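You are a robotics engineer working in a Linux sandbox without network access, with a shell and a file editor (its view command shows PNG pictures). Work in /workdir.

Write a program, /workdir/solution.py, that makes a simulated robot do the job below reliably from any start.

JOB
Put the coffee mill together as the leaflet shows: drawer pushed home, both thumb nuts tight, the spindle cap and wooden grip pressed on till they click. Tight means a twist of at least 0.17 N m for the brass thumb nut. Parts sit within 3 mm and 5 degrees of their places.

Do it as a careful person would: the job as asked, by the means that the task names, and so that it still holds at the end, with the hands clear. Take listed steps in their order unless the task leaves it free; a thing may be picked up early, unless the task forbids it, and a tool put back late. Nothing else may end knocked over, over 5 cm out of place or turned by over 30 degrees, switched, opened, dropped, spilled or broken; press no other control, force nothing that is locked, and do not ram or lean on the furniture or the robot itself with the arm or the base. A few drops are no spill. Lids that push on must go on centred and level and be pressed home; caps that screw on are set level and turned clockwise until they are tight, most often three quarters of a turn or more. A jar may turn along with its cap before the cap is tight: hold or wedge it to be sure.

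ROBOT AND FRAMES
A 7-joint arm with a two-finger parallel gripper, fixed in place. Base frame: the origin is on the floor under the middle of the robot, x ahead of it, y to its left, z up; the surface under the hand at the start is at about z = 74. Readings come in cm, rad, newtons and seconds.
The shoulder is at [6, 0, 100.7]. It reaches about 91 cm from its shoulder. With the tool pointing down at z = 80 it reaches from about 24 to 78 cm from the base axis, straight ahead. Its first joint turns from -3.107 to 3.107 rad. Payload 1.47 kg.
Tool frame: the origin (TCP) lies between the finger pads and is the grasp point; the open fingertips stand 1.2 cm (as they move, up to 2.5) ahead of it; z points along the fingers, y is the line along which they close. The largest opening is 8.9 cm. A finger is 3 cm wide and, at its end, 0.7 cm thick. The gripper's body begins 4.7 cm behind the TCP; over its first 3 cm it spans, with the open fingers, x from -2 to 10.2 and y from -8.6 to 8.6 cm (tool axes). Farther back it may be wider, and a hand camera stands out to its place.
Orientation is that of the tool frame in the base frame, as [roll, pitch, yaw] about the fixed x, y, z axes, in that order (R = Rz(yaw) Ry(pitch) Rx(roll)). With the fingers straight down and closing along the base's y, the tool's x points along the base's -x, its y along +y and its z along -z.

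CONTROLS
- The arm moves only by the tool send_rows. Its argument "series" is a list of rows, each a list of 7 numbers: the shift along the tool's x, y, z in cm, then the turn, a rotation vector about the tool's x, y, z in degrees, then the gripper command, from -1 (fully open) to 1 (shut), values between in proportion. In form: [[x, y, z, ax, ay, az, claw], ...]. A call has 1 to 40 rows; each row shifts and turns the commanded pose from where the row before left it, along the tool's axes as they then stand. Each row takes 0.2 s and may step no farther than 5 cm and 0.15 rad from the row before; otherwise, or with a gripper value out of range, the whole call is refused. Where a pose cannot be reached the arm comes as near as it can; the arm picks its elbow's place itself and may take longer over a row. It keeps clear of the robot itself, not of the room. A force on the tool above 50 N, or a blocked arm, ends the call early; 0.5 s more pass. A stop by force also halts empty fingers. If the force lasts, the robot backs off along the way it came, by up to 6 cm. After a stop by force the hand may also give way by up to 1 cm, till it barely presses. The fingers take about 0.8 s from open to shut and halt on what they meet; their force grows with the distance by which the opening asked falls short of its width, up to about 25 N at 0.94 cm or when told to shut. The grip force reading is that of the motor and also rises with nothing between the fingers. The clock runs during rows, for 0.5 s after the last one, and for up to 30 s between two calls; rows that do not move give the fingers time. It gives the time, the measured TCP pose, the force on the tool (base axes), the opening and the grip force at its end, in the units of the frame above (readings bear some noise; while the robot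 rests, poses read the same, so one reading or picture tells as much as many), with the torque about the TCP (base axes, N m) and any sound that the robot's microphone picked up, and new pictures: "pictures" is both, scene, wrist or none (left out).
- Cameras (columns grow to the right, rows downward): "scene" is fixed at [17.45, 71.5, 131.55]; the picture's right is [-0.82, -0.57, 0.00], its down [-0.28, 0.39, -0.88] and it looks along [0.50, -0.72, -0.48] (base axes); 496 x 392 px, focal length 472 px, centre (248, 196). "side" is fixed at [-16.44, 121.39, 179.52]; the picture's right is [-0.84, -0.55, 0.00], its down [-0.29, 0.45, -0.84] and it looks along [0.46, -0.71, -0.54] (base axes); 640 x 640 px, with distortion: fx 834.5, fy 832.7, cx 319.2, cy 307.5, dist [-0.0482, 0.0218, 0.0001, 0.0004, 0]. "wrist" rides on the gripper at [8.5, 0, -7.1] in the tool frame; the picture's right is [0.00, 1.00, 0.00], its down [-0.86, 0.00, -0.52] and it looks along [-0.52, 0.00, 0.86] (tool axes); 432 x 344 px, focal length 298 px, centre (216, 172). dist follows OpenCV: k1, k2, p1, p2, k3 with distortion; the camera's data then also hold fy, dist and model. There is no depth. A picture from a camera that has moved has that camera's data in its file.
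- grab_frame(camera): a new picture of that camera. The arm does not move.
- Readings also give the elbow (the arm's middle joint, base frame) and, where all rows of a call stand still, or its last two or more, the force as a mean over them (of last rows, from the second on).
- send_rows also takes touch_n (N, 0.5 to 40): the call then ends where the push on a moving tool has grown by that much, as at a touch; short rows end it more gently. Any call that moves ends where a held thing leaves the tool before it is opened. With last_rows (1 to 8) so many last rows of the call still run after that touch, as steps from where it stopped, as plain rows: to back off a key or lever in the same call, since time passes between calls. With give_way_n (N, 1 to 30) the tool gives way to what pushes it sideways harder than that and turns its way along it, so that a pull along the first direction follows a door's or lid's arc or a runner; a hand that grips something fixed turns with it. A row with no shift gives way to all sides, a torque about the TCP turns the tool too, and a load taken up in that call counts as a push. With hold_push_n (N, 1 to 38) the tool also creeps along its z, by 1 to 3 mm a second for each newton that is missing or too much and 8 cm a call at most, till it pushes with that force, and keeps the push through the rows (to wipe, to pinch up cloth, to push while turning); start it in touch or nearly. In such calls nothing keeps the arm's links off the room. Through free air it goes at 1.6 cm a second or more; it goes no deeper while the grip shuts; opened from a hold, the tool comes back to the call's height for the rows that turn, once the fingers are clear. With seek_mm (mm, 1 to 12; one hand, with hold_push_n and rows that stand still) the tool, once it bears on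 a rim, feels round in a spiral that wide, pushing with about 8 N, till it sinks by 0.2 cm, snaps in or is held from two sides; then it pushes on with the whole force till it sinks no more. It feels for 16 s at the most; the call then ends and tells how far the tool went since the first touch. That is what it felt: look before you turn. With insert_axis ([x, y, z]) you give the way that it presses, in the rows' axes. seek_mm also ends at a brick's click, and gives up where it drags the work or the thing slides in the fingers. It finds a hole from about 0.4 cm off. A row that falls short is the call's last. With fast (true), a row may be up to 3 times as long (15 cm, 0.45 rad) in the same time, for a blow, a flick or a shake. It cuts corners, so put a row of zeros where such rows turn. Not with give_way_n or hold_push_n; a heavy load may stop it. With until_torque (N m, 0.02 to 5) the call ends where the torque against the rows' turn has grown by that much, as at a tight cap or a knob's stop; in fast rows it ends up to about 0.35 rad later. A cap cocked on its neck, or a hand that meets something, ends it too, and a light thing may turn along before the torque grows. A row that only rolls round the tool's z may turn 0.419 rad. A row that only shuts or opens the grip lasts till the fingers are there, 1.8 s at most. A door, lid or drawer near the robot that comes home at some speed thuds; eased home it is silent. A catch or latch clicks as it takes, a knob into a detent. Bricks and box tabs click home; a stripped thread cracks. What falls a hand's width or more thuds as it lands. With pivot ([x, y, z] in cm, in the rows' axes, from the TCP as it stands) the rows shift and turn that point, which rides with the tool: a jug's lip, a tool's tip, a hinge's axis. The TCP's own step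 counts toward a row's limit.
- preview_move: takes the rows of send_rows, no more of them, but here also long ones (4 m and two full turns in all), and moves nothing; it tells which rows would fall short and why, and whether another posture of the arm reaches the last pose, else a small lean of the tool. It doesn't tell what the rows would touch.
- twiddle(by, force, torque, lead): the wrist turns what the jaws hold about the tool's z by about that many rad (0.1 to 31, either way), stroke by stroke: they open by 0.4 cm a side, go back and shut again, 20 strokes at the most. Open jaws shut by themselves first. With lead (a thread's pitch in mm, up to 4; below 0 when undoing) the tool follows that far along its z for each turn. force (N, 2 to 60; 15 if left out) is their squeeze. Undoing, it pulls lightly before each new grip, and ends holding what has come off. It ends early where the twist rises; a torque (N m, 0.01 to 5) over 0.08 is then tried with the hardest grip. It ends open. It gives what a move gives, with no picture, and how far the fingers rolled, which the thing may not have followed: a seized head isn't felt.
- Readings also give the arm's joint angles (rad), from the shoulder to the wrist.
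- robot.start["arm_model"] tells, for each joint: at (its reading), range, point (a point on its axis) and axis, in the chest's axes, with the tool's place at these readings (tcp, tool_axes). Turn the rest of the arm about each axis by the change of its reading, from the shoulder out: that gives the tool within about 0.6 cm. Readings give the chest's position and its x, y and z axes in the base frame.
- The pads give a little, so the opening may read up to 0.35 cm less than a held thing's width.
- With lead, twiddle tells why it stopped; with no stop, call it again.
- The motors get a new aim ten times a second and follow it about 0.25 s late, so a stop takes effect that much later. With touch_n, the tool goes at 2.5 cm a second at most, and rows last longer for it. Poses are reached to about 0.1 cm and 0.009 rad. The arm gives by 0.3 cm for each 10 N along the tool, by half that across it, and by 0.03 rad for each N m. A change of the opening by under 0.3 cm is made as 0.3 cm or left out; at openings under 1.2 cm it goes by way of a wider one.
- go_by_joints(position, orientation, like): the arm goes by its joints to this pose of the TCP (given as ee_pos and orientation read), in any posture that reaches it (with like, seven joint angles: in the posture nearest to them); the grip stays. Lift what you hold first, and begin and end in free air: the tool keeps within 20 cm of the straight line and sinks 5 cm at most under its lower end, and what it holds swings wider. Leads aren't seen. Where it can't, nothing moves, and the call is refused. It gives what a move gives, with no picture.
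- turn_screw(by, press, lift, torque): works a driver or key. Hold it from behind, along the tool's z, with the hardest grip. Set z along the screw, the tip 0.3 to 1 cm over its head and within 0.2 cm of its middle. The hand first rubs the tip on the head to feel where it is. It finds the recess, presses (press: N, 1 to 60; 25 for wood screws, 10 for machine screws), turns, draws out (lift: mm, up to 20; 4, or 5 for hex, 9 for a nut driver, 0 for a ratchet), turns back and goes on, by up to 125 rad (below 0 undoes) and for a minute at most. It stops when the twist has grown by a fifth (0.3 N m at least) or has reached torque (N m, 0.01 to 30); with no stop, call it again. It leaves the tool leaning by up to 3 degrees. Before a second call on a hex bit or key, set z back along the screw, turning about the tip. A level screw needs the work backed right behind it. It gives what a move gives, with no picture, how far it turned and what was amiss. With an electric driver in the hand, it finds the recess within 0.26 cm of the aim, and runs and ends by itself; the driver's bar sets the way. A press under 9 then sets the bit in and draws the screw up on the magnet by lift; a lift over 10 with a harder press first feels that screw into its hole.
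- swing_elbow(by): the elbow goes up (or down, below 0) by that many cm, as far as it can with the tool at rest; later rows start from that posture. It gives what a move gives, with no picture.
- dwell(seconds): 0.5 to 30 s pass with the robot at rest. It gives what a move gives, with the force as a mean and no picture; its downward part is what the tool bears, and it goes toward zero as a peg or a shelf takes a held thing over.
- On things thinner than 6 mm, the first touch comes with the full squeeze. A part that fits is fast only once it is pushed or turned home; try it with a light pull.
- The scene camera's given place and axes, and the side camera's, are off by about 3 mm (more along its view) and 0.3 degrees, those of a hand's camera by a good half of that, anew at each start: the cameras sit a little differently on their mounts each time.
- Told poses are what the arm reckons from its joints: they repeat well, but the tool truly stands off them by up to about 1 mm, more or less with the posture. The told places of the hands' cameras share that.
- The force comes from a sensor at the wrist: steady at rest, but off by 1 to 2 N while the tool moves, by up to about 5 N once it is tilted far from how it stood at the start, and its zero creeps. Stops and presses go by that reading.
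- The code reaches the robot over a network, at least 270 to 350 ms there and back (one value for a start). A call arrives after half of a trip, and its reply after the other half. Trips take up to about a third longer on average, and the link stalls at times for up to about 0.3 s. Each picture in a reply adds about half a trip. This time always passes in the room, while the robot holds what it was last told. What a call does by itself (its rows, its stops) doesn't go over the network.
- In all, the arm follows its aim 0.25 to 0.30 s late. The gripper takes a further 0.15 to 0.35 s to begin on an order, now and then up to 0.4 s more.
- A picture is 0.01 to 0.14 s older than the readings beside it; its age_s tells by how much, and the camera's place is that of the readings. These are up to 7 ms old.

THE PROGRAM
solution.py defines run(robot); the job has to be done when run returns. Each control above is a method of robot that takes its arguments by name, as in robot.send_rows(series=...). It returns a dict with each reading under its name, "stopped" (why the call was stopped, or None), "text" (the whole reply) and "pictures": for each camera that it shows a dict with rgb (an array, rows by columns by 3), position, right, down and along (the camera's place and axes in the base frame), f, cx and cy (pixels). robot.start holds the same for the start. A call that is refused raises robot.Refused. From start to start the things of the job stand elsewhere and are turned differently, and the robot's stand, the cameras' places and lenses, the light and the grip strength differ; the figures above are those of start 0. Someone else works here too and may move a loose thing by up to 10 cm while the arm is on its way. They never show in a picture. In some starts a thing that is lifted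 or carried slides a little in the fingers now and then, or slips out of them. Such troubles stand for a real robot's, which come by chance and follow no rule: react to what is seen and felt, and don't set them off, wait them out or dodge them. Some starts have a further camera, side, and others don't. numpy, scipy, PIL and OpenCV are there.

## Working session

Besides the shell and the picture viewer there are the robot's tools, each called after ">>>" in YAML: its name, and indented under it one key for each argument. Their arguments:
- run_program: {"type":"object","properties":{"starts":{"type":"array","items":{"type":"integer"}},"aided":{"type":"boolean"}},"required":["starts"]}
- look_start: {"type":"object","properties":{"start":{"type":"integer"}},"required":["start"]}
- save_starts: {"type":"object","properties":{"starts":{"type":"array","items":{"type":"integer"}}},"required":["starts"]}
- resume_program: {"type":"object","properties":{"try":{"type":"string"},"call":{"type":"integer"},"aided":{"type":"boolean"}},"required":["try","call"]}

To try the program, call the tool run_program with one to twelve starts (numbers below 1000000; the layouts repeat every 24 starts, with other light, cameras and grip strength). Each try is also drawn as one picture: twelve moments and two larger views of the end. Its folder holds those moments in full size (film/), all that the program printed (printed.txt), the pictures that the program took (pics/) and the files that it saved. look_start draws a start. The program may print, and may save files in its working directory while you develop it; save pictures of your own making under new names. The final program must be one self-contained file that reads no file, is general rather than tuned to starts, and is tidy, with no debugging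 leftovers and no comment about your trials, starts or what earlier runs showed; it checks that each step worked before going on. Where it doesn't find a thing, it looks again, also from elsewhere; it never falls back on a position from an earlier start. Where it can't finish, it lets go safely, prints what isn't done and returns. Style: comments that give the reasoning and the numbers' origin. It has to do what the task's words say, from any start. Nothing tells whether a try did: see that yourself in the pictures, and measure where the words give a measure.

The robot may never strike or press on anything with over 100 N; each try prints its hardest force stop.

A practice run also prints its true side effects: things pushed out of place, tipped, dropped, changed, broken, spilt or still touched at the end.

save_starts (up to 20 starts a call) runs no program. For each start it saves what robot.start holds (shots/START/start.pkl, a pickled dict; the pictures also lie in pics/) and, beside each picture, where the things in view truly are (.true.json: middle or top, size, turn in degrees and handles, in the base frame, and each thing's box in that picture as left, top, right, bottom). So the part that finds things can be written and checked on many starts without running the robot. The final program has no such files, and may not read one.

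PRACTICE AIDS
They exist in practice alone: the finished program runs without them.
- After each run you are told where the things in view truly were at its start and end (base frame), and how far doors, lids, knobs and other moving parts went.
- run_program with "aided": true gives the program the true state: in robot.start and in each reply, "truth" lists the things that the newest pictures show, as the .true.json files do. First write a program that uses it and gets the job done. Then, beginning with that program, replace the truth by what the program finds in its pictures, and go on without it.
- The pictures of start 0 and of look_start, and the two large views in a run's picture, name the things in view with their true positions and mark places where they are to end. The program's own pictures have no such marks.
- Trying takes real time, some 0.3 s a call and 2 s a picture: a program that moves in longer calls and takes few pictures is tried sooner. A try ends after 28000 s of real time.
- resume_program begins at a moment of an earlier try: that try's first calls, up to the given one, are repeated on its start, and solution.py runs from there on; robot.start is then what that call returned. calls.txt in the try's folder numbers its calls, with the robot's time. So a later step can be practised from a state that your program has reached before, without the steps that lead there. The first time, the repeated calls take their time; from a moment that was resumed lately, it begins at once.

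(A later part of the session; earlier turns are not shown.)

>>> run_program:
  starts: [276,277,278,279,280,281,282,283,284,285,286,287]
  aided: true

```text
start 276: the program ran to its end; ended at 1966 s after 1031 calls; force stops 0; side effects: none; picture: runs/049_start276/film.png
truly, at the start (base frame, cm): coffee mill middle [58.6, -15.0, 81.9], turned -77.0 degrees; ring burr middle [81.5, 11.5, 75.3], turned -7.0 degrees; mill spindle middle [69.5, 0.5, 81.4], turned -90.0 degrees; coil spring middle [71.4, 11.0, 75.8], turned -165.0 degrees; spring collar middle [63.0, 4.5, 75.8], turned -90.0 degrees; bean hopper middle [78.3, 27.6, 76.1], turned 23.0 degrees; brass pillar middle [68.4, 16.1, 77.1], turned -50.0 degrees; hopper lid middle [73.8, -32.3, 75.9], turned 90.0 degrees; brass pillar middle [63.6, 27.8, 76.3], turned -13.0 degrees; hopper lid middle [67.3, -36.2, 75.9], turned -90.0 degrees; iron bridge middle [51.0, 11.0, 76.0], turned -90.0 degrees; bearing bush middle [59.4, 12.4, 75.5], turned 16.0 degrees; setting wheel middle [56.5, 3.0, 75.8], turned -90.0 degrees; fibre washer middle [52.0, -34.0, 75.7], turned -90.0 degrees; crank handle middle [59.5, -36.9, 76.4], turned 129.0 degrees; mill drawer middle [60.7, -50.9, 77.2], turned 4.0 degrees
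truly, at the end (base frame, cm): coffee mill middle [55.6, -16.0, 81.9], turned -86.0 degrees; ring burr middle [55.9, -16.0, 83.1], turned -5.0 degrees; mill spindle middle [55.8, -16.1, 86.7], turned -86.0 degrees; coil spring middle [55.7, -15.9, 85.4], turned -119.0 degrees; spring collar middle [55.8, -16.0, 86.8], turned -132.0 degrees; bean hopper middle [55.8, -16.1, 85.5], turned -83.0 degrees; brass pillar middle [55.3, -9.3, 85.3], turned -89.0 degrees; hopper lid middle [52.4, -16.3, 88.4], turned 94.0 degrees; brass pillar middle [56.3, -22.9, 85.3], turned -40.0 degrees; hopper lid middle [59.1, -16.0, 88.4], turned -86.0 degrees; iron bridge middle [55.7, -16.1, 88.1], turned 94.0 degrees; bearing bush middle [55.8, -16.0, 88.5], turned -12.0 degrees; setting wheel middle [55.8, -16.0, 89.7], turned 30.0 degrees; fibre washer middle [55.8, -16.0, 90.3], turned -81.0 degrees; crank handle middle [56.1, -20.2, 91.9], turned -86.0 degrees; mill drawer middle [53.5, -16.2, 77.6], turned -86.0 degrees
STRESS drop wheel [58. -9. 96.]
Trying again: the wheel slipped out of the fingers
The mill is put together.

start 277: the program ran to its end; ended at 2051 s after 970 calls; force stops 0; side effects: none; picture: runs/049_start277/film.png
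truly, at the start (base frame, cm): coffee mill middle [68.6, -6.4, 81.9], turned -93.0 degrees; ring burr middle [73.3, 16.7, 76.1], turned 145.0 degrees; mill spindle middle [69.5, 10.5, 81.4], turned -90.0 degrees; coil spring middle [61.9, 26.2, 75.8], turned 46.0 degrees; spring collar middle [63.0, 14.5, 75.8], turned -90.0 degrees; bean hopper middle [72.3, 27.8, 76.9], turned -90.0 degrees; brass pillar middle [70.6, 38.7, 76.3], turned 28.0 degrees; hopper lid middle [75.1, -26.2, 75.9], turned -90.0 degrees; brass pillar middle [73.3, 6.6, 76.3], turned 100.0 degrees; hopper lid middle [67.3, -26.2, 75.9], turned -90.0 degrees; iron bridge middle [51.0, 21.0, 76.0], turned -90.0 degrees; bearing bush middle [57.0, 20.0, 75.5], turned -90.0 degrees; setting wheel middle [56.5, 13.0, 75.8], turned -90.0 degrees; fibre washer middle [52.0, -24.0, 75.7], turned -90.0 degrees; crank handle middle [58.5, -26.0, 76.4], turned -90.0 degrees; mill drawer middle [70.7, -39.4, 77.2], turned 85.0 degrees
truly, at the end (base frame, cm): coffee mill middle [55.6, -6.0, 81.9], turned -91.0 degrees; ring burr middle [55.9, -6.0, 83.1], turned 68.0 degrees; mill spindle middle [55.8, -6.0, 86.6], turned -105.0 degrees; coil spring middle [55.9, -6.1, 85.4], turned -41.0 degrees; spring collar middle [55.8, -6.0, 86.8], turned -174.0 degrees; bean hopper middle [72.3, 27.8, 76.9], turned -90.0 degrees; brass pillar middle [83.3, 70.6, 74.8], turned -100.0 degrees; hopper lid middle [75.1, -26.2, 75.9], turned -90.0 degrees; brass pillar middle [56.0, 0.8, 85.3], turned -142.0 degrees; hopper lid middle [67.3, -26.2, 75.9], turned -90.0 degrees; iron bridge middle [51.0, 21.0, 76.0], turned -90.0 degrees; bearing bush middle [57.0, 20.0, 75.5], turned -90.0 degrees; setting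 wheel middle [56.5, 13.0, 75.8], turned -90.0 degrees; fibre washer middle [52.0, -24.0, 75.7], turned -90.0 degrees; crank handle middle [58.5, -26.0, 76.4], turned -90.0 degrees; mill drawer middle [53.5, -5.8, 77.6], turned -91.0 degrees
STRESS drop burr [68.  4. 92.]
Trying again: the burr slipped out of the fingers
STRESS drop spindle [68.  7. 87.]
Trying again: the spindle slipped out of the fingers
STRESS drop spring [63. 18. 84.]
Trying again: the spring slipped out of the fingers
STRESS drop collar [63. 14. 80.]
Trying again: the collar slipped out of the fingers
STRESS drop pillar [64.  3. 93.]
Trying again: the pillar slipped out of the fingers
STRESS drop pillar [71. 36. 87.]
Trying again: the pillar slipped out of the fingers
No close look for the pillar: the camera can't get near enough
Trying again: the pillar is nowhere to be seen
No close look for the pillar: the camera can't get near enough
No close look for the pillar: the camera can't get near enough
Trying again: the pillar is nowhere to be seen
No close look for the pillar: the camera can't get near enough
Trying again: the fingers closed to 0.2 cm on the pillar, not to 1.6
Trying again: the fingers can't get at the pillar
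Trying again: the fingers can't get at the pillar
Trying again: the fingers can't get at the pillar
Trying again: the fingers can't get at the pillar
Trying again: the fingers can't get at the pillar
Trying again: the fingers can't get at the pillar
Trying again: the fingers can't get at the pillar
Trying again: the fingers can't get at the pillar
Trying again: the fingers can't get at the pillar
Trying again: the fingers can't get at the pillar
Trying again: the fingers can't get at the pillar
Trying again: the fingers can't get at the pillar
Trying again: the fingers can't get at the pillar
Trying again: the fingers can't get at the pillar
Trying again: the fingers can't get at the pillar
Stopped: the pillar did not get into its place.  Not done: pillar, hopper, bridge, bush, nut, nut, lid, lid, wheel, washer, crank, cap, grip

start 278: the program ran to its end; ended at 1396 s after 627 calls; force stops 0; side effects: none; picture: runs/049_start278/film.png
truly, at the start (base frame, cm): coffee mill middle [63.3, -15.1, 81.9], turned 176.0 degrees; ring burr middle [73.1, 9.0, 76.1], turned 149.0 degrees; mill spindle middle [69.5, 0.5, 81.4], turned -90.0 degrees; coil spring middle [82.0, 6.7, 75.0], turned -165.0 degrees; spring collar middle [63.0, 4.5, 75.8], turned -90.0 degrees; bean hopper middle [77.0, 25.1, 76.7], turned -151.0 degrees; brass pillar middle [65.7, 11.3, 77.1], turned -56.0 degrees; hopper lid middle [75.1, -36.2, 75.9], turned -90.0 degrees; brass pillar middle [73.1, 2.1, 77.1], turned 25.0 degrees; hopper lid middle [67.3, -36.2, 75.9], turned -90.0 degrees; iron bridge middle [51.0, 11.0, 76.0], turned -90.0 degrees; bearing bush middle [52.5, 30.0, 74.7], turned 175.0 degrees; setting wheel middle [56.5, 3.0, 75.8], turned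 -90.0 degrees; fibre washer middle [52.0, -34.0, 75.7], turned -90.0 degrees; crank handle middle [58.8, -33.8, 76.4], turned -104.0 degrees; mill drawer middle [68.3, -58.3, 77.0], turned 13.0 degrees
truly, at the end (base frame, cm): coffee mill middle [55.7, -16.0, 81.9], turned -93.0 degrees; ring burr middle [55.9, -16.1, 83.1], turned 104.0 degrees; mill spindle middle [55.9, -16.0, 86.6], turned -106.0 degrees; coil spring middle [98.4, 7.5, 74.8], turned -161.0 degrees; spring collar middle [63.0, 4.5, 75.8], turned -90.0 degrees; bean hopper middle [77.0, 25.1, 76.7], turned -151.0 degrees; brass pillar middle [65.7, 11.3, 77.1], turned -56.0 degrees; hopper lid middle [75.1, -36.2, 75.9], turned -90.0 degrees; brass pillar middle [73.1, 2.1, 77.1], turned 25.0 degrees; hopper lid middle [67.3, -36.2, 75.9], turned -90.0 degrees; iron bridge middle [51.0, 11.0, 76.0], turned -90.0 degrees; bearing bush middle [52.5, 30.0, 74.7], turned 175.0 degrees; setting wheel middle [56.5, 3.0, 75.8], turned -90.0 degrees; fibre washer middle [52.0, -34.0, 75.7], turned -90.0 degrees; crank handle middle [58.8, -33.8, 76.4], turned -104.0 degrees; mill drawer middle [53.6, -15.8, 77.6], turned -93.0 degrees
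STRESS drop spring [78. -1. 85.]
Trying again: the spring slipped out of the fingers
Trying again: the fingers can't get at the spring
Trying again: the fingers can't get at the spring
Trying again: the fingers can't get at the spring
Trying again: the fingers can't get at the spring
Trying again: the fingers can't get at the spring
Trying again: the fingers can't get at the spring
Trying again: the fingers can't get at the spring
Trying again: the fingers can't get at the spring
Trying again: the fingers can't get at the spring
Trying again: the fingers can't get at the spring
Trying again: the fingers can't get at the spring
Trying again: the fingers can't get at the spring
Trying again: the fingers can't get at the spring
Trying again: the fingers can't get at the spring
Trying again: the fingers can't get at the spring
Trying again: the spring is nowhere to be seen
Trying again: the fingers can't get at the spring
Trying again: the fingers can't get at the spring
Trying again: the fingers can't get at the spring
Stopped: the spring did not get into its place.  Not done: spring, collar, pillar, pillar, hopper, bridge, bush, nut, nut, lid, lid, wheel, washer, crank, cap, grip

start 279: the program ran to its end; ended at 3007 s after 1423 calls; force stops 0; side effects: none; picture: runs/049_start279/film.png
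truly, at the start (base frame, cm): coffee mill middle [70.1, 3.0, 81.9], turned -98.0 degrees; ring burr middle [84.7, 26.7, 75.9], turned -130.0 degrees; mill spindle middle [74.5, 20.5, 81.4], turned -90.0 degrees; coil spring middle [73.3, 31.7, 75.8], turned 71.0 degrees; spring collar middle [68.0, 24.5, 75.8], turned -90.0 degrees; bean hopper middle [78.9, 43.0, 76.9], turned -153.0 degrees; brass pillar middle [73.9, 15.1, 76.3], turned -161.0 degrees; hopper lid middle [80.1, -16.2, 75.9], turned -90.0 degrees; brass pillar middle [73.0, 25.8, 77.1], turned 161.0 degrees; hopper lid middle [72.3, -16.2, 75.9], turned -90.0 degrees; iron bridge middle [56.0, 31.0, 76.0], turned -90.0 degrees; bearing bush middle [53.4, 42.4, 75.5], turned 43.0 degrees; setting wheel middle [61.5, 23.0, 75.8], turned -90.0 degrees; fibre washer middle [57.0, -14.0, 75.7], turned -90.0 degrees; crank handle middle [63.5, -16.0, 76.4], turned -90.0 degrees; mill drawer middle [68.4, -35.9, 77.2], turned -111.0 degrees
truly, at the end (base frame, cm): coffee mill middle [55.5, 4.0, 81.9], turned -93.0 degrees; ring burr middle [55.7, 3.9, 83.1], turned -68.0 degrees; mill spindle middle [55.7, 3.9, 86.7], turned 27.0 degrees; coil spring middle [55.6, 3.9, 85.4], turned -172.0 degrees; spring collar middle [55.7, 4.0, 86.8], turned -61.0 degrees; bean hopper middle [55.7, 3.9, 85.5], turned 130.0 degrees; brass pillar middle [56.1, 10.8, 85.3], turned 132.0 degrees; hopper lid middle [52.3, 4.0, 88.4], turned 87.0 degrees; brass pillar middle [55.5, -2.8, 85.3], turned -111.0 degrees; hopper lid middle [58.9, 3.8, 88.4], turned -93.0 degrees; iron bridge middle [55.6, 3.9, 88.1], turned -93.0 degrees; bearing bush middle [55.6, 4.0, 88.5], turned 8.0 degrees; setting wheel middle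 [55.7, 4.0, 89.7], turned -104.0 degrees; fibre washer middle [55.7, 4.0, 90.3], turned -29.0 degrees; crank handle middle [55.4, -0.2, 91.9], turned -93.0 degrees; mill drawer middle [53.4, 4.0, 77.6], turned -93.0 degrees
Trying again: the fingers closed to 0.0 cm on the spring, not to 1.6
STRESS drop pillar [61. 12. 95.]
Trying again: the pillar slipped out of the fingers
STRESS drop bush [58. 10. 96.]
Trying again: the bush slipped out of the fingers
Trying again: the fingers can't get at the bush
STRESS drop nut [58. 13. 95.]
Trying again: the nut slipped out of the fingers
STRESS drop lid [71. -6. 89.]
Trying again: the lid slipped out of the fingers
STRESS drop washer [59. -8. 88.]
Trying again: the washer slipped out of the fingers
The mill is put together.

start 280: the program ran to its end; ended at 1919 s after 713 calls; force stops 0; side effects: none; picture: runs/049_start280/film.png
truly, at the start (base frame, cm): coffee mill middle [67.5, 4.0, 81.9], turned -90.0 degrees; ring burr middle [80.1, 34.0, 75.8], turned -5.0 degrees; mill spindle middle [69.5, 20.5, 81.4], turned -90.0 degrees; coil spring middle [69.7, 14.9, 75.0], turned -176.0 degrees; spring collar middle [63.0, 24.5, 75.8], turned -90.0 degrees; bean hopper middle [70.4, 37.7, 76.9], turned 90.0 degrees; brass pillar middle [66.2, 51.0, 76.3], turned -14.0 degrees; hopper lid middle [75.1, -16.2, 75.9], turned -90.0 degrees; brass pillar middle [71.1, 47.4, 76.3], turned 87.0 degrees; hopper lid middle [67.3, -16.2, 75.9], turned -90.0 degrees; iron bridge middle [51.0, 31.0, 76.0], turned -90.0 degrees; bearing bush middle [48.2, 49.5, 74.7], turned 179.0 degrees; setting wheel middle [56.5, 23.0, 75.8], turned -90.0 degrees; fibre washer middle [52.0, -14.0, 75.7], turned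 -90.0 degrees; crank handle middle [59.4, -13.0, 76.4], turned -54.0 degrees; mill drawer middle [66.2, -33.6, 77.2], turned -41.0 degrees
truly, at the end (base frame, cm): coffee mill middle [55.7, 4.0, 81.9], turned -89.0 degrees; ring burr middle [55.9, 4.0, 83.1], turned -12.0 degrees; mill spindle middle [93.4, 14.3, 74.9], turned -105.0 degrees; coil spring middle [69.7, 14.9, 75.0], turned -176.0 degrees; spring collar middle [63.0, 24.5, 75.8], turned -90.0 degrees; bean hopper middle [70.4, 37.7, 76.9], turned 90.0 degrees; brass pillar middle [66.2, 51.0, 76.3], turned -14.0 degrees; hopper lid middle [75.1, -16.2, 75.9], turned -90.0 degrees; brass pillar middle [71.1, 47.4, 76.3], turned 87.0 degrees; hopper lid middle [67.3, -16.2, 75.9], turned -90.0 degrees; iron bridge middle [51.0, 31.0, 76.0], turned -90.0 degrees; bearing bush middle [48.2, 49.5, 74.7], turned 179.0 degrees; setting wheel middle [56.5, 23.0, 75.8], turned -90.0 degrees; fibre washer middle [52.0, -14.0, 75.7], turned -90.0 degrees; crank handle middle [59.4, -13.0, 76.4], turned -54.0 degrees; mill drawer middle [53.5, 4.0, 77.6], turned -89.0 degrees
STRESS drop spindle [59.  7. 95.]
Trying again: the spindle slipped out of the fingers
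Stopped: the spindle did not get into its place.  Not done: spindle, spring, collar, pillar, pillar, hopper, bridge, bush, nut, nut, lid, lid, wheel, washer, crank, cap, grip

start 281: the program ran to its end; ended at 4869 s after 2492 calls; force stops 0; side effects: none; picture: runs/049_start281/film.png
truly, at the start (base frame, cm): coffee mill middle [67.3, -17.4, 81.9], turned 89.0 degrees; ring burr middle [68.6, 8.1, 76.1], turned 71.0 degrees; mill spindle middle [69.5, 0.5, 81.4], turned -90.0 degrees; coil spring middle [65.1, -3.5, 75.0], turned -156.0 degrees; spring collar middle [63.0, 4.5, 75.8], turned -90.0 degrees; bean hopper middle [78.2, 20.8, 76.9], turned 114.0 degrees; brass pillar middle [61.7, 17.2, 77.1], turned 164.0 degrees; hopper lid middle [75.1, -36.2, 75.9], turned -90.0 degrees; brass pillar middle [65.3, 29.7, 76.3], turned 25.0 degrees; hopper lid middle [67.3, -36.2, 75.9], turned -90.0 degrees; iron bridge middle [51.0, 11.0, 76.0], turned -90.0 degrees; bearing bush middle [54.1, 28.8, 74.7], turned -151.0 degrees; setting wheel middle [56.5, 3.0, 75.8], turned -90.0 degrees; fibre washer middle [52.0, -34.0, 75.7], turned -90.0 degrees; crank handle middle [61.8, -33.9, 76.4], turned 95.0 degrees; mill drawer middle [68.6, -52.9, 77.2], turned 96.0 degrees
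truly, at the end (base frame, cm): coffee mill middle [55.9, -16.1, 81.9], turned -86.0 degrees; ring burr middle [56.0, -16.1, 83.1], turned 67.0 degrees; mill spindle middle [59.3, -27.0, 77.2], turned 54.0 degrees; coil spring middle [58.2, -26.9, 76.5], turned -47.0 degrees; spring collar middle [59.4, -27.0, 77.2], turned 76.0 degrees; bean hopper middle [51.4, -13.9, 85.4], turned 111.0 degrees; brass pillar middle [55.6, -9.2, 85.3], turned 99.0 degrees; hopper lid middle [75.1, -36.2, 75.9], turned -90.0 degrees; brass pillar middle [56.5, -22.8, 85.3], turned -52.0 degrees; hopper lid middle [67.3, -36.2, 75.9], turned -90.0 degrees; iron bridge middle [63.2, -27.7, 79.1], turned -24.0 degrees; bearing bush middle [56.2, -16.4, 82.7], turned -128.0 degrees; setting wheel middle [56.5, 3.0, 75.8], turned -90.0 degrees; fibre washer middle [52.0, -34.0, 75.7], turned -90.0 degrees; crank handle middle [61.8, -33.9, 76.4], turned 95.0 degrees; mill drawer middle [53.7, -16.4, 77.6], turned -86.0 degrees
STRESS drop spindle [67. -5. 89.]
Trying again: the spindle slipped out of the fingers
STRESS drop collar [60. -9. 92.]
Trying again: the collar slipped out of the fingers
STRESS drop hopper [77. 12. 85.]
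Trying again: the hopper slipped out of the fingers
STRESS drop bush [ 58. -12.  97.]
Trying again: the bush slipped out of the fingers
Trying again: the bush is nowhere to be seen
Trying again: the bush is nowhere to be seen
Trying again: the bush is no longer where it was seen
Trying again: the fingers can't get at the bush
Trying again: the fingers can't get at the bush
Trying again: the fingers can't get at the bush
Trying again: the fingers can't get at the bush
Trying again: the fingers can't get at the bush
Trying again: the fingers can't get at the bush
No close look for the bush: the camera can't get near enough
Trying again: the fingers closed to 0.0 cm on the bush, not to 2.4
Trying again: the fingers can't get at the bush
Trying again: the fingers can't get at the bush
Trying again: the fingers can't get at the bush
Trying again: the fingers can't get at the bush
Trying again: the bush is nowhere to be seen
Trying again: the fingers can't get at the bush
Stopped: the bush did not get into its place.  Not done: bush, nut, nut, lid, lid, wheel, washer, crank, cap, grip

start 282: the program ran to its end; ended at 2477 s after 1266 calls; force stops 0; side effects: none; picture: runs/049_start282/film.png
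truly, at the start (base frame, cm): coffee mill middle [65.0, -15.0, 81.9], turned -159.0 degrees; ring burr middle [75.9, 7.7, 76.1], turned -162.0 degrees; mill spindle middle [69.5, 0.5, 81.4], turned -90.0 degrees; coil spring middle [62.6, -0.5, 75.8], turned -107.0 degrees; spring collar middle [63.0, 4.5, 75.8], turned -90.0 degrees; bean hopper middle [76.5, 22.7, 76.9], turned 48.0 degrees; brass pillar middle [65.2, 33.5, 76.3], turned 110.0 degrees; hopper lid middle [75.1, -36.2, 75.9], turned -90.0 degrees; brass pillar middle [64.4, 28.4, 76.3], turned -98.0 degrees; hopper lid middle [67.3, -36.2, 75.9], turned -90.0 degrees; iron bridge middle [51.0, 11.0, 76.0], turned -90.0 degrees; bearing bush middle [56.3, 30.8, 74.7], turned 162.0 degrees; setting wheel middle [56.5, 3.0, 75.8], turned -90.0 degrees; fibre washer middle [52.0, -34.0, 75.7], turned -90.0 degrees; crank handle middle [59.9, -36.0, 76.4], turned -99.0 degrees; mill drawer middle [70.5, -50.2, 77.2], turned -90.0 degrees
truly, at the end (base frame, cm): coffee mill middle [55.7, -16.0, 81.9], turned -95.0 degrees; ring burr middle [56.0, -16.0, 83.1], turned 119.0 degrees; mill spindle middle [55.9, -16.0, 86.7], turned -95.0 degrees; coil spring middle [55.9, -16.1, 85.4], turned -159.0 degrees; spring collar middle [56.0, -16.0, 86.8], turned -53.0 degrees; bean hopper middle [56.0, -15.9, 85.5], turned -45.0 degrees; brass pillar middle [55.4, -22.8, 85.3], turned 52.0 degrees; hopper lid middle [52.6, -15.7, 88.4], turned 85.0 degrees; brass pillar middle [56.5, -9.2, 85.3], turned -15.0 degrees; hopper lid middle [59.3, -16.1, 88.4], turned -95.0 degrees; iron bridge middle [55.9, -16.0, 88.1], turned 85.0 degrees; bearing bush middle [55.9, -16.0, 88.5], turned 119.0 degrees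; setting wheel middle [55.9, -15.9, 89.7], turned -111.0 degrees; fibre washer middle [55.9, -15.9, 90.3], turned -60.0 degrees; crank handle middle [55.5, -20.1, 91.9], turned -95.0 degrees; mill drawer middle [53.6, -15.8, 77.6], turned -95.0 degrees
STRESS drop spindle [ 56. -16.  94.]
Trying again: the spindle slipped out of the fingers
STRESS drop spring [ 56. -16.  98.]
Trying again: the spring slipped out of the fingers
STRESS drop pillar [64. 28. 79.]
Trying again: the pillar slipped out of the fingers
STRESS drop bush [61. 17. 84.]
Trying again: the bush slipped out of the fingers
Trying again: the bush has slid too far in the fingers
Trying again: the bush has slid too far in the fingers
STRESS drop nut [63. -8. 92.]
Trying again: the nut slipped out of the fingers
STRESS drop lid [ 66. -26.  89.]
Trying again: the lid slipped out of the fingers
STRESS drop cap [ 56. -32.  93.]
Trying again: the cap slipped out of the fingers
The mill is put together.

start 283: the program ran to its end; ended at 2545 s after 1329 calls; force stops 0; side effects: none; picture: runs/049_start283/film.png
truly, at the start (base frame, cm): coffee mill middle [59.6, 4.1, 81.9], turned -93.0 degrees; ring burr middle [75.9, 14.1, 75.3], turned 127.0 degrees; mill spindle middle [69.5, 20.5, 81.4], turned -90.0 degrees; coil spring middle [62.3, 43.0, 75.8], turned 91.0 degrees; spring collar middle [63.0, 24.5, 75.8], turned -90.0 degrees; bean hopper middle [72.9, 42.4, 76.9], turned -80.0 degrees; brass pillar middle [66.6, 16.3, 76.3], turned 89.0 degrees; hopper lid middle [75.1, -16.2, 75.9], turned -90.0 degrees; brass pillar middle [62.3, 50.8, 76.3], turned 74.0 degrees; hopper lid middle [64.4, -13.2, 75.9], turned -82.0 degrees; iron bridge middle [51.0, 31.0,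 76.0], turned -90.0 degrees; bearing bush middle [49.2, 42.6, 75.5], turned -78.0 degrees; setting wheel middle [56.5, 23.0, 75.8], turned -90.0 degrees; fibre washer middle [52.0, -14.0, 75.7], turned -90.0 degrees; crank handle middle [58.5, -16.0, 76.4], turned -90.0 degrees; mill drawer middle [69.8, -31.9, 77.2], turned -81.0 degrees
truly, at the end (base frame, cm): coffee mill middle [55.6, 4.0, 81.9], turned -91.0 degrees; ring burr middle [55.8, 4.1, 83.1], turned -163.0 degrees; mill spindle middle [55.8, 4.0, 86.7], turned -91.0 degrees; coil spring middle [55.9, 4.1, 85.4], turned 136.0 degrees; spring collar middle [55.8, 4.1, 86.8], turned -99.0 degrees; bean hopper middle [55.8, 4.0, 85.5], turned -32.0 degrees; brass pillar middle [55.8, 10.8, 85.3], turned 103.0 degrees; hopper lid middle [52.4, 4.0, 88.4], turned 89.0 degrees; brass pillar middle [55.7, -2.7, 85.3], turned 24.0 degrees; hopper lid middle [59.1, 4.1, 88.4], turned -91.0 degrees; iron bridge middle [55.9, 4.0, 88.1], turned -91.0 degrees; bearing bush middle [55.8, 4.1, 88.5], turned -103.0 degrees; setting wheel middle [55.8, 4.1, 89.7], turned -101.0 degrees; fibre washer middle [55.8, 4.1, 90.3], turned -72.0 degrees; crank handle middle [55.7, -0.1, 91.9], turned -91.0 degrees; mill drawer middle [53.5, 4.2, 77.6], turned -91.0 degrees
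STRESS drop spring [61. 12. 94.]
Trying again: the spring slipped out of the fingers
No close look for the spring: the camera can't get near enough
No close look for the spring: the camera can't get near enough
STRESS drop bush [57.  7. 97.]
Trying again: the bush slipped out of the fingers
STRESS drop cap [ 56. -21.  89.]
Trying again: the cap slipped out of the fingers
The mill is put together.

start 284: the program ran to its end; ended at 3153 s after 1636 calls; force stops 0; side effects: tea towel was pushed out of place; picture: runs/049_start284/film.png
truly, at the start (base frame, cm): coffee mill middle [65.4, 6.4, 81.9], turned -12.0 degrees; ring burr middle [77.5, 27.1, 76.1], turned 1.0 degrees; mill spindle middle [69.5, 20.5, 81.4], turned -90.0 degrees; coil spring middle [69.0, 35.2, 75.8], turned 68.0 degrees; spring collar middle [63.0, 24.5, 75.8], turned -90.0 degrees; bean hopper middle [77.3, 46.2, 76.6], turned 55.0 degrees; brass pillar middle [64.7, 44.3, 77.1], turned 27.0 degrees; hopper lid middle [74.3, -17.3, 75.9], turned -91.0 degrees; brass pillar middle [80.8, 32.6, 76.3], turned 123.0 degrees; hopper lid middle [66.5, -17.1, 75.9], turned -91.0 degrees; iron bridge middle [51.0, 31.0, 76.0], turned -90.0 degrees; bearing bush middle [53.8, 43.8, 75.5], turned 110.0 degrees; setting wheel middle [56.5, 23.0, 75.8], turned -90.0 degrees; fibre washer middle [51.2, -14.6, 75.7], turned -91.0 degrees; crank handle middle [58.4, -10.7, 76.1], turned 97.0 degrees; mill drawer middle [69.3, -31.2, 77.2], turned -91.0 degrees
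truly, at the end (base frame, cm): coffee mill middle [55.8, 3.6, 81.9], turned -86.0 degrees; ring burr middle [55.9, 3.7, 83.1], turned 4.0 degrees; mill spindle middle [56.0, 3.6, 86.7], turned -88.0 degrees; coil spring middle [56.1, 3.6, 85.4], turned -66.0 degrees; spring collar middle [56.0, 3.6, 86.8], turned -85.0 degrees; bean hopper middle [55.9, 3.7, 85.5], turned 90.0 degrees; brass pillar middle [56.5, -3.2, 85.3], turned -124.0 degrees; hopper lid middle [52.6, 3.4, 88.4], turned 94.0 degrees; brass pillar middle [55.6, 10.5, 85.3], turned 100.0 degrees; hopper lid middle [59.4, 3.8, 88.4], turned -87.0 degrees; iron bridge middle [55.9, 3.6, 88.1], turned 94.0 degrees; bearing bush middle [56.0, 3.7, 88.5], turned 73.0 degrees; setting wheel middle [56.0, 3.7, 89.7], turned -50.0 degrees; fibre washer middle [56.0, 3.7, 90.3], turned 11.0 degrees; crank handle middle [56.2, -0.5, 91.9], turned -88.0 degrees; mill drawer middle [53.6, 3.5, 77.6], turned -86.0 degrees
Trying again: the drawer slipped out of the fingers
STRESS drop drawer [42.  3. 83.]
Trying again: the drawer slipped out of the fingers
STRESS drop spring [62. 10. 95.]
Trying again: the spring slipped out of the fingers
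No close look for the spring: the camera can't get near enough
STRESS drop pillar [59. 12. 95.]
Trying again: the pillar slipped out of the fingers
Trying again: the bridge slipped out of the fingers
STRESS drop nut [57. 12. 94.]
Trying again: the nut slipped out of the fingers
STRESS drop wheel [ 57.   6. 105.]
Trying again: the wheel slipped out of the fingers
STRESS drop washer [ 56.   0. 100.]
Trying again: the washer slipped out of the fingers
Trying again: the crank slipped out of the fingers
STRESS drop cap [ 58.  -1. 101.]
Trying again: the cap slipped out of the fingers
The mill is put together.

start 285: the program ran to its end; ended at 5125 s after 2840 calls; force stops 0; side effects: mill nut0 on the floor; child tee was pushed out of place; picture: runs/049_start285/film.png
truly, at the start (base frame, cm): coffee mill middle [68.2, -4.2, 81.9], turned -88.0 degrees; ring burr middle [67.6, 43.5, 75.3], turned 142.0 degrees; mill spindle middle [69.5, 10.5, 81.4], turned -90.0 degrees; coil spring middle [69.2, 17.6, 75.8], turned -163.0 degrees; spring collar middle [63.0, 14.5, 75.8], turned -90.0 degrees; bean hopper middle [81.0, 32.4, 76.5], turned -87.0 degrees; brass pillar middle [77.0, 19.4, 77.1], turned -103.0 degrees; hopper lid middle [75.1, -26.2, 75.9], turned -90.0 degrees; brass pillar middle [74.2, 8.6, 77.1], turned 91.0 degrees; hopper lid middle [67.3, -26.2, 75.9], turned -90.0 degrees; iron bridge middle [51.0, 21.0, 76.0], turned -90.0 degrees; bearing bush middle [56.0, 31.6, 75.5], turned -93.0 degrees; setting wheel middle [56.5, 13.0, 75.8], turned -90.0 degrees; fibre washer middle [52.0, -24.0, 75.7], turned -90.0 degrees; crank handle middle [58.5, -26.0, 76.4], turned -90.0 degrees; mill drawer middle [70.0, -45.2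, 77.2], turned -21.0 degrees
truly, at the end (base frame, cm): coffee mill middle [55.6, -6.0, 81.9], turned -89.0 degrees; ring burr middle [55.8, -6.0, 83.1], turned 30.0 degrees; mill spindle middle [55.8, -6.0, 86.7], turned -121.0 degrees; coil spring middle [55.7, -5.9, 85.4], turned -130.0 degrees; spring collar middle [55.9, -6.0, 86.8], turned -93.0 degrees; bean hopper middle [55.9, -5.9, 85.5], turned -90.0 degrees; brass pillar middle [56.0, -12.8, 85.3], turned 14.0 degrees; hopper lid middle [75.2, -26.3, 75.9], turned -90.0 degrees; brass pillar middle [55.7, 0.9, 85.3], turned 120.0 degrees; hopper lid middle [67.3, -26.2, 75.9], turned -90.0 degrees; iron bridge middle [55.8, -5.9, 88.1], turned 90.0 degrees; bearing bush middle [55.8, -5.9, 88.5], turned -143.0 degrees; setting wheel middle [56.5, 13.0, 75.8], turned -90.0 degrees; fibre washer middle [52.0, -24.0, 75.7], turned -90.0 degrees; crank handle middle [58.5, -26.0, 76.4], turned -90.0 degrees; mill drawer middle [53.4, -6.0, 77.6], turned -89.0 degrees
Trying again: the burr slipped out of the fingers
Trying again: the fingers closed to 0.0 cm on the burr, not to 4.2
Trying again: the pillar slipped out of the fingers
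Trying again: the bridge slipped out of the fingers
STRESS drop nut [ 56. -13.  96.]
Trying again: the nut slipped out of the fingers
Trying again: the nut slipped out of the fingers
Trying again: the fingers closed to 0.0 cm on the nut, not to 2.4
Trying again: the fingers closed to 0.2 cm on the nut, not to 2.4
Trying again: the fingers closed to 0.2 cm on the nut, not to 1.4
Trying again: the nut is no longer where it was seen
Trying again: the fingers closed to 0.1 cm on the nut, not to 2.4
Trying again: the nut is nowhere to be seen
Trying again: the fingers closed to 0.4 cm on the nut, not to 2.4
Trying again: the fingers can't get at the nut
Trying again: the fingers closed to 0.0 cm on the nut, not to 2.4
Trying again: the nut is nowhere to be seen
Trying again: the fingers closed to 0.0 cm on the nut, not to 1.4
Trying again: the fingers closed to 0.5 cm on the nut, not to 2.4
Trying again: the fingers closed to 0.3 cm on the nut, not to 2.4
Trying again: the fingers closed to 0.3 cm on the nut, not to 1.4
Trying again: the nut is no longer where it was seen
Trying again: the fingers can't get at the nut
Stopped: the nut did not get into its place.  Not done: nut, lid, lid, wheel, washer, crank, cap, grip

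start 286: the program ran to its end; ended at 993 s after 371 calls; force stops 0; side effects: none; picture: runs/049_start286/film.png
truly, at the start (base frame, cm): coffee mill middle [67.7, -6.3, 81.9], turned -92.0 degrees; ring burr middle [75.9, 10.8, 76.1], turned 129.0 degrees; mill spindle middle [69.5, 10.5, 81.4], turned -90.0 degrees; coil spring middle [65.6, 41.3, 75.0], turned -163.0 degrees; spring collar middle [63.0, 14.5, 75.8], turned -90.0 degrees; bean hopper middle [77.2, 29.1, 76.9], turned -135.0 degrees; brass pillar middle [66.0, 29.5, 77.1], turned 125.0 degrees; hopper lid middle [75.1, -26.2, 75.9], turned -90.0 degrees; brass pillar middle [68.5, 17.0, 77.1], turned -147.0 degrees; hopper lid middle [66.2, -27.4, 75.9], turned -129.0 degrees; iron bridge middle [51.0, 21.0, 76.0], turned -90.0 degrees; bearing bush middle [47.6, 35.4, 74.8], turned 98.0 degrees; setting wheel middle [56.5, 13.0, 75.8], turned -90.0 degrees; fibre washer middle [52.0, -24.0, 75.7], turned -90.0 degrees; crank handle middle [58.5, -26.0, 76.4], turned -90.0 degrees; mill drawer middle [61.9, -49.4, 77.0], turned -124.0 degrees
truly, at the end (base frame, cm): coffee mill middle [55.9, -5.9, 81.9], turned -90.0 degrees; ring burr middle [75.9, 10.8, 76.1], turned 129.0 degrees; mill spindle middle [69.5, 10.5, 81.4], turned -90.0 degrees; coil spring middle [65.6, 41.3, 75.0], turned -163.0 degrees; spring collar middle [63.0, 14.5, 75.8], turned -90.0 degrees; bean hopper middle [77.2, 29.1, 76.9], turned -135.0 degrees; brass pillar middle [66.0, 29.5, 77.1], turned 125.0 degrees; hopper lid middle [75.1, -26.2, 75.9], turned -90.0 degrees; brass pillar middle [68.5, 17.0, 77.1], turned -147.0 degrees; hopper lid middle [66.2, -27.4, 75.9], turned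 -129.0 degrees; iron bridge middle [51.0, 21.0, 76.0], turned -90.0 degrees; bearing bush middle [47.6, 35.4, 74.8], turned 98.0 degrees; setting wheel middle [56.5, 13.0, 75.8], turned -90.0 degrees; fibre washer middle [52.0, -24.0, 75.7], turned -90.0 degrees; crank handle middle [58.5, -26.0, 76.4], turned -90.0 degrees; mill drawer middle [29.8, -13.1, 76.1], turned 175.0 degrees
STRESS drop drawer [ 52. -14.  95.]
Trying again: the drawer slipped out of the fingers
Stopped: the drawer did not get into its place.  Not done: drawer, burr, spindle, spring, collar, pillar, pillar, hopper, bridge, bush, nut, nut, lid, lid, wheel, washer, crank, cap, grip

start 287: the program ran to its end; ended at 2762 s after 1360 calls; force stops 0; side effects: none; picture: runs/049_start287/film.png
truly, at the start (base frame, cm): coffee mill middle [65.2, 4.0, 81.9], turned 16.0 degrees; ring burr middle [75.4, 18.8, 76.1], turned 132.0 degrees; mill spindle middle [69.5, 20.5, 81.4], turned -90.0 degrees; coil spring middle [70.5, 29.4, 75.8], turned 166.0 degrees; spring collar middle [63.0, 24.5, 75.8], turned -90.0 degrees; bean hopper middle [71.3, 46.3, 76.6], turned 72.0 degrees; brass pillar middle [81.3, 34.3, 76.3], turned -136.0 degrees; hopper lid middle [73.7, -15.1, 75.9], turned -87.0 degrees; brass pillar middle [69.0, 24.5, 77.1], turned 131.0 degrees; hopper lid middle [64.0, -13.5, 75.9], turned -111.0 degrees; iron bridge middle [51.0, 31.0, 76.0], turned -90.0 degrees; bearing bush middle [59.9, 31.7, 75.5], turned 154.0 degrees; setting wheel middle [56.5, 23.0, 75.8], turned -90.0 degrees; fibre washer middle [50.5, -14.2, 75.7], turned -87.0 degrees; crank handle middle [56.4, -18.2, 76.4], turned -90.0 degrees; mill drawer middle [65.6, -36.3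, 77.2], turned 96.0 degrees
truly, at the end (base frame, cm): coffee mill middle [55.8, 4.0, 81.9], turned -86.0 degrees; ring burr middle [56.1, 4.1, 83.1], turned 159.0 degrees; mill spindle middle [56.0, 4.1, 86.7], turned -86.0 degrees; coil spring middle [56.1, 4.0, 85.4], turned 64.0 degrees; spring collar middle [56.0, 4.1, 86.8], turned -103.0 degrees; bean hopper middle [56.1, 4.1, 85.5], turned 91.0 degrees; brass pillar middle [56.5, -2.8, 85.3], turned 3.0 degrees; hopper lid middle [52.8, 3.9, 88.4], turned 94.0 degrees; brass pillar middle [55.6, 10.9, 85.3], turned 154.0 degrees; hopper lid middle [59.4, 4.3, 88.4], turned -86.0 degrees; iron bridge middle [56.1, 4.1, 88.1], turned -86.0 degrees; bearing bush middle [56.0, 4.1, 88.5], turned 151.0 degrees; setting wheel middle [56.0, 4.1, 89.7], turned 173.0 degrees; fibre washer middle [56.1, 4.2, 90.3], turned -81.0 degrees; crank handle middle [56.4, 0.0, 91.9], turned -86.0 degrees; mill drawer middle [53.7, 3.9, 77.6], turned -86.0 degrees
STRESS drop burr [69. 11. 90.]
Trying again: the burr slipped out of the fingers
STRESS drop nut [57. 36. 84.]
Trying again: the nut slipped out of the fingers
STRESS drop lid [65. -3. 93.]
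Trying again: the lid slipped out of the fingers
Trying again: the fingers can't get at the lid
Trying again: the fingers closed to 0.0 cm on the lid, not to 1.4
Trying again: the fingers can't get at the lid
STRESS drop wheel [59. 16. 90.]
Trying again: the wheel slipped out of the fingers
The mill is put together.
```

```bash
cd /workdir; grep -A400 "STRESS drop drawer" runs/049_start286/log.txt | grep -vE "glide|route|  mill " | cut -c1-210 | head -60
```

```text
 185.7 #111 STRESS drop drawer [ 51.97 -13.5   95.28]
 191.3 #114 TROUBLE the drawer slipped out of the fingers
 198.3 #119 mill 0.64 moved [ 0.02 -0.  ] -0.0
 218.3 #132 search drawer [ 52.   -13.47  95.27]
 218.3 #132 suspects drawer [(0.17, array([60., -2., 92.])), (0.16, array([ 55., -10.,  77.])), (0.15, array([66., -3., 82.])), (0.14, array([53., -8., 88.]))]
 249.7 #142 search drawer [ 52.   -13.47  95.27]
 249.7 #142 suspects drawer [(0.57, array([ 30., -48.,  80.])), (0.5, array([ 31., -19.,  77.])), (0.44, array([27.,  7., 79.])), (0.43, array([ 81., -11.,  80.]))]
 280.6 #147 confirm drawer [0.1, 0.08, 0.21] [ 34.09 -43.78  81.89] 93
 280.6 #147       true mill drawer [30.8, -19.2, 76.1] tilt 176 yaw -64.0 mine-true [  3.29 -24.58   5.79] tilt 92.8
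 289.6 #151 confirm drawer [0.39, 0.39, 0.58] [ 30.84 -19.24  76.12] 176
 289.6 #151       true mill drawer [30.8, -19.2, 76.1] tilt 176 yaw -64.0 mine-true [ 0.04 -0.04  0.02] tilt 176.3
 289.6 #151 plan drawer 24.0 None
 289.6 #151 rake drawer [-3.7, -17.5, inf, -15.2, -21.6]
 289.6 #151 rake 8.89 [ 35.46 -19.33  78.01] 0 [2.45 3.16 0.  ] [[-0.58  0.01  0.    2.67  0.    0.46 -0.45]]
 310.0 #155 nipped 6.92 [-0.6  0.3  2.9] [-0.62  0.01  0.04  2.67  0.    0.46 -0.45]
 313.7 #156 drawn 6.88 [-1.1 -0.4  0.8] [-0.56  0.02  0.1   2.66 -0.01  0.46 -0.33]
 321.2 #162 confirm drawer [0.11, 0.25, 0.52] [ 32.34 -15.53  76.13] 176
 321.2 #162       true mill drawer [32.3, -15.5, 76.1] tilt 176 yaw -74.0 mine-true [ 0.04 -0.03  0.03] tilt 176.2
 321.2 #162 plan drawer 24.0 None
 321.2 #162 rake drawer [-3.7, -17.7, inf, inf, -21.9]
 321.2 #162 rake 8.89 [ 36.89 -16.38  78.02] 0 [3.09 2.54 0.  ] [[-0.49  0.    0.    2.68  0.    0.46 -0.13]]
 344.2 #166 nipped 6.92 [-0.3 -0.3  0.1] [-0.48 -0.   -0.01  2.68  0.01  0.46 -0.14]
 347.8 #167 drawn 6.92 [-0.6 -0.8  0.3] [-0.43  0.04  0.04  2.63 -0.    0.47 -0.03]
 355.3 #173 confirm drawer [0.12, 0.36, 0.48] [ 34.53 -11.9   76.08] 177
 355.3 #173       true mill drawer [34.6, -12.0, 76.1] tilt 176 yaw -86.0 mine-true [-0.07  0.1  -0.02] tilt 176.6
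 355.3 #173 plan drawer 24.0 None
 355.3 #173 rake drawer [-3.8, -17.3, inf, inf, -22.7]
 355.3 #173 rake 8.89 [ 38.76 -13.76  77.99] 0 [-4.    0.19  0.  ] [[-0.4   0.02  0.    2.66  0.    0.46  0.17]]
 380.5 #177 nipped 6.92 [-0.6 -1.1  3.2] [-0.4   0.01  0.    2.67  0.01  0.45  0.16]
 384.2 #178 drawn 6.88 [ 0.6 -1.1  2.3] [-0.41 -0.09 -0.03  2.79 -0.    0.44  0.13]
 391.2 #184 confirm drawer [0.12, 0.32, 0.48] [ 29.96 -10.56  76.09] 177
 391.2 #184       true mill drawer [30.0, -10.6, 76.1] tilt 176 yaw -99.0 mine-true [-0.04  0.04 -0.01] tilt 176.7
 391.2 #184 plan drawer 24.0 None
 391.2 #184 rake drawer [-3.7, -17.6, inf, -13.6, -22.3]
 391.2 #184 rake 8.89 [ 33.66 -13.32  77.98] 0 [3.98 0.43 0.  ] [[-0.45 -0.12  0.    2.83  0.    0.44  0.32]]
 415.3 #188 nipped 6.92 [-1.7 -0.5  4.2] [-0.46 -0.12  0.01  2.83 -0.    0.43  0.32]
 419.0 #189 drawn 6.88 [-0.9  0.1 -0.2] [-0.43 -0.02  0.04  2.72 -0.    0.44  0.38]
 426.1 #195 confirm drawer [0.16, 0.37, 0.52] [33.56 -9.05 76.1 ] 177
 426.1 #195       true mill drawer [33.5, -9.1, 76.1] tilt 176 yaw -110.0 mine-true [ 0.06  0.05 -0.  ] tilt 176.6
 426.1 #195 plan drawer 24.0 None
 426.1 #195 rake drawer [-3.8, -17.4, inf, inf, -20.6]
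 426.1 #195 rake 8.89 [ 36.71 -12.43  78.  ] 0 [ 1.49 -3.71  0.  ] [[-0.38 -0.05  0.    2.75  0.    0.45  0.63]]
 449.1 #199 nipped 6.92 [-1.5 -0.4  3.6] [-0.4  -0.05  0.02  2.75 -0.01  0.45  0.63]
 452.8 #200 drawn 6.88 [-0.9 -0.4 -0.1] [-0.44  0.03 -0.02  2.65 -0.    0.46  0.55]
 460.4 #206 confirm drawer [0.13, 0.31, 0.43] [ 34.84 -11.28  76.14] 178
 460.4 #206       true mill drawer [34.9, -11.4, 76.1] tilt 176 yaw -123.0 mine-true [-0.06  0.12  0.04] tilt 177.5
 460.4 #206 plan drawer 24.0 None
 460.4 #206 rake drawer [-3.8, -17.5, -17.4, -18.9, -22.2]
 460.4 #206 rake 8.89 [33.68 -6.53 79.83] 0 [0.79 3.92 0.  ] [[-0.23 -0.28  0.    2.9   0.    0.52  0.66]]
 485.8 #210    ! send_rows stopped in row 1: the held thing left the tool; the commanded pose is now the measured one [] open 0.0
 485.8 #210 nipped 0.0 [-0.8 -0.4  0.4] [-0.24 -0.31  0.02  2.89 -0.01  0.55  0.68]
 489.5 #211 drawn 0.0 [-0.9 -0.5 -0.1] [-0.18 -0.29  0.1   2.88  0.03  0.54  0.79]
 497.4 #217 confirm drawer [0.09, 0.31, 0.51] [ 34.31 -12.8   76.1 ] 176
 497.4 #217       true mill drawer [34.3, -12.8, 76.1] tilt 176 yaw -129.0 mine-true [0.01 0.   0.  ] tilt 176.3
 497.4 #217 plan drawer 24.0 None
 497.4 #217 rake drawer [-3.8, -17.5, inf, inf, -23.0]
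 497.4 #217 rake 8.89 [ 36.16 -17.03  78.04] 0 [3.25 2.33 0.  ] [[-0.51 -0.01  0.    2.69  0.    0.46  0.78]]
 521.0 #221 nipped 6.92 [-1.7 -0.7  3.4] [-0.5  -0.01 -0.02  2.69 -0.01  0.46  0.79]
 524.7 #222 drawn 6.88 [-1.4 -0.6  0.8] [-0.44  0.04  0.03  2.63 -0.02  0.47  0.9 ]
 532.0 #228 confirm drawer [0.14, 0.34, 0.47] [37.71 -9.27 76.08] 177
```

```bash
cd /workdir; grep -A900 "STRESS drop spindle" runs/049_start280/log.txt | grep -vE "glide|route|  mill " | cut -c1-200 | head -70
```

```text
 347.4 #191 STRESS drop spindle [59.48  6.59 94.86]
 349.1 #192    ! send_rows  ['heard: thud'] open 2.72
 352.2 #194 TROUBLE the spindle slipped out of the fingers
 360.6 #199 mill 0.71 moved [-0.   -0.03] 0.0
 378.0 #211 search spindle [59.48  6.59 94.86]
 378.0 #211 suspects spindle [(0.24, array([57.,  2., 90.])), (0.21, array([58.,  0., 86.])), (0.15, array([52.,  4., 85.]))]
 420.7 #220 search spindle [59.48  6.59 94.86]
 420.7 #220 suspects spindle [(0.43, array([63., 39., 81.])), (0.33, array([93., 29., 77.])), (0.32, array([69., 34., 76.])), (0.29, array([ 54., -13.,  80.]))]
 460.0 #225 confirm spindle [0.07, 0.18, 0.16] [63.09 36.07 81.49] 1
 460.0 #225       true mill spindle [90.4, 14.3, 74.9] tilt 95 yaw -102.0 mine-true [-27.31  21.77   6.59] tilt 0.7
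 473.5 #229 confirm spindle [0.0, 0.0, 0.2] [97.54 27.35 77.11] 116
 473.5 #229       true mill spindle [90.4, 14.3, 74.9] tilt 95 yaw -102.0 mine-true [ 7.14 13.05  2.21] tilt 115.8
 492.0 #234 confirm spindle [0.13, 0.16, 0.21] [67.73 36.48 78.95] 129
 492.0 #234       true mill spindle [90.4, 14.3, 74.9] tilt 95 yaw -102.0 mine-true [-22.67  22.18   4.05] tilt 129.2
 552.7 #279 search spindle [59.48  6.59 94.86]
 552.7 #279 suspects spindle [(0.53, array([90., 14., 75.])), (0.33, array([71., 47., 83.])), (0.28, array([53., 30., 80.])), (0.28, array([36., 65., 81.]))]
 593.8 #286 confirm spindle [0.53, 0.0, 0.53] [90.46 14.19 74.92] 96
 593.8 #286       true mill spindle [90.4, 14.3, 74.9] tilt 95 yaw -102.0 mine-true [ 0.06 -0.11  0.02] tilt 95.6
 607.8 #291 confirm spindle [0.0, 0.0, 0.32] [68.65 43.29 83.02] 19
 607.8 #291       true mill spindle [90.4, 14.3, 74.9] tilt 95 yaw -102.0 mine-true [-21.75  28.99   8.12] tilt 18.8
 607.8 #291 plan spindle 24.0 None
 607.8 #291 rake spindle [inf, -3.4, inf, inf, inf]
 607.8 #291 rake 0 [81.14 12.63 77.08] 29 [3.94 0.66 0.  ] [[0.17 0.98 0.   1.34 0.07 0.31 1.61]]
 637.9 #296 nipped 0.0 [0.5 0.  0.2] [ 0.17  0.98 -0.01  1.33  0.11  0.32  1.58]
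 641.5 #297 drawn 0.0 [-0.5  0.4  2.3] [ 0.18  1.16 -0.02  1.    0.1   0.48  1.59]
 650.2 #304 confirm spindle [0.27, 0.0, 0.56] [91.28 14.4  74.87] 95
 650.2 #304       true mill spindle [91.1, 14.5, 74.9] tilt 95 yaw -102.0 mine-true [ 0.18 -0.1  -0.03] tilt 94.9
 650.2 #304 plan spindle 24.0 None
 650.2 #304 rake spindle [inf, -2.3, inf, inf, inf]
 650.2 #304 rake 0 [82.16 16.73 77.06] 34 [ 3.75 -1.4   0.  ] [[ 0.22  1.04  0.    1.25 -0.51  0.31 -0.59]]
 680.6 #308 nipped 0.0 [0.5 0.3 0.3] [ 0.2   1.04  0.02  1.25 -0.55  0.31 -0.57]
 684.3 #309 drawn 0.0 [-0.9  0.4  2.8] [ 0.15  1.19  0.09  0.98 -0.5   0.43 -0.7 ]
 697.0 #318 confirm spindle [0.25, 0.0, 0.54] [92.73 13.98 74.84] 94
 697.0 #318       true mill spindle [92.6, 14.0, 74.9] tilt 95 yaw -102.0 mine-true [ 0.13 -0.02 -0.06] tilt 93.5
 697.0 #318 plan spindle 24.0 None
 697.0 #318 rake spindle [inf, -1.7, inf, inf, inf]
 697.0 #318 rake 0 [83.19 12.91 76.99] 32 [3.95 0.64 0.  ] [[ 0.17  1.05  0.    1.23 -0.31  0.33  1.91]]
 727.9 #322 nipped 0.0 [0.8 0.1 0.1] [ 0.19  1.05 -0.03  1.23 -0.27  0.32  1.88]
 733.7 #324 drawn 0.0 [-0.6 -0.3  2.4] [ 0.18  1.26  0.    0.84 -0.23  0.5   1.82]
 743.0 #331 confirm spindle [0.0, 0.32, 0.58] [93.59 14.25 74.85] 93
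 743.0 #331       true mill spindle [93.4, 14.3, 74.9] tilt 95 yaw -104.0 mine-true [ 0.19 -0.05 -0.05] tilt 93.4
 743.0 #331 plan spindle 24.0 None
 743.0 #331 rake spindle [inf, 0.4, inf, inf, inf]
 743.0 #331 rake 0 [83.98 16.23 77.23] 31 [ 3.93 -0.75  0.  ] [[ 0.2   1.11  0.    1.12  0.02  0.38 -1.33]]
 774.1 #335 nipped 0.0 [0.8 0.3 0.1] [ 0.18  1.1   0.03  1.12 -0.02  0.37 -1.3 ]
 777.8 #336 drawn 0.0 [0.5 0.3 0.8] [ 0.17  1.35  0.04  0.66 -0.02  0.59 -1.33]
 787.4 #343 confirm spindle [0.0, 0.29, 0.56] [93.49 14.25 75.07] 94
 787.4 #343       true mill spindle [93.4, 14.3, 74.9] tilt 95 yaw -104.0 mine-true [ 0.09 -0.05  0.17] tilt 93.6
 787.4 #343 plan spindle 24.0 None
 787.4 #343 rake spindle [inf, -0.9, inf, inf, inf]
 787.4 #343 rake 0 [83.23 14.9  77.3 ] 38 [ 4.   -0.05  0.  ] [[ 0.23  1.08  0.    1.15 -0.82  0.47  2.48]]
 821.2 #347 nipped 0.0 [ 0.3 -0.2  0.1] [ 0.25  1.08 -0.03  1.15 -0.79  0.45  2.47]
 824.9 #348 drawn 0.0 [-0.4 -0.6  2.6] [ 0.22  1.3   0.04  0.76 -0.69  0.6   2.29]
 834.4 #355 confirm spindle [0.24, 0.33, 0.6] [93.46 14.25 74.92] 96
 834.4 #355       true mill spindle [93.4, 14.3, 74.9] tilt 95 yaw -105.0 mine-true [ 0.06 -0.05  0.02] tilt 96.4
 834.4 #355 plan spindle 24.0 None
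 834.4 #355 rake spindle [inf, 0.1, inf, inf, inf]
 834.4 #355 rake 0 [83.51 14.85 77.84] 34 [ 3.93 -0.75  0.  ] [[ 0.19  1.05  0.    1.23  0.19  0.28 -1.32]]
 863.7 #359 nipped 0.0 [ 0.5 -0.2  0.4] [ 0.18  1.05  0.02  1.23  0.15  0.28 -1.3 ]
 867.4 #360 drawn 0.0 [ 0.4 -0.1  0.2] [ 0.16  1.25  0.01  0.87  0.13  0.45 -1.29]
 876.8 #367 confirm spindle [0.32, 0.0, 0.55] [93.44 14.24 75.14] 93
 876.8 #367       true mill spindle [93.4, 14.3, 74.9] tilt 95 yaw -105.0 mine-true [ 0.04 -0.06  0.24] tilt 93.4
 876.8 #367 plan spindle 24.0 None
 876.8 #367 rake spindle [inf, -0.6, inf, inf, inf]
 876.8 #367 rake 0 [83.97 13.95 77.84] 33 [ 4.   -0.05  0.  ] [[ 0.17  1.08  0.    1.15  0.39  0.38 -1.76]]
 909.5 #371 nipped 0.0 [ 0.6 -0.5  0.5] [ 0.15  1.07  0.03  1.16  0.34  0.38 -1.73]
 913.2 #372 drawn 0.0 [ 0.7 -0.1  0.1] [ 0.14  1.33 -0.01  0.69  0.29  0.59 -1.65]
 923.0 #379 confirm spindle [0.27, 0.0, 0.55] [93.46 14.29 74.93] 96
 923.0 #379       true mill spindle [93.4, 14.3, 74.9] tilt 95 yaw -105.0 mine-true [ 0.06 -0.01  0.03] tilt 95.8
 923.0 #379 plan spindle 24.0 None
```

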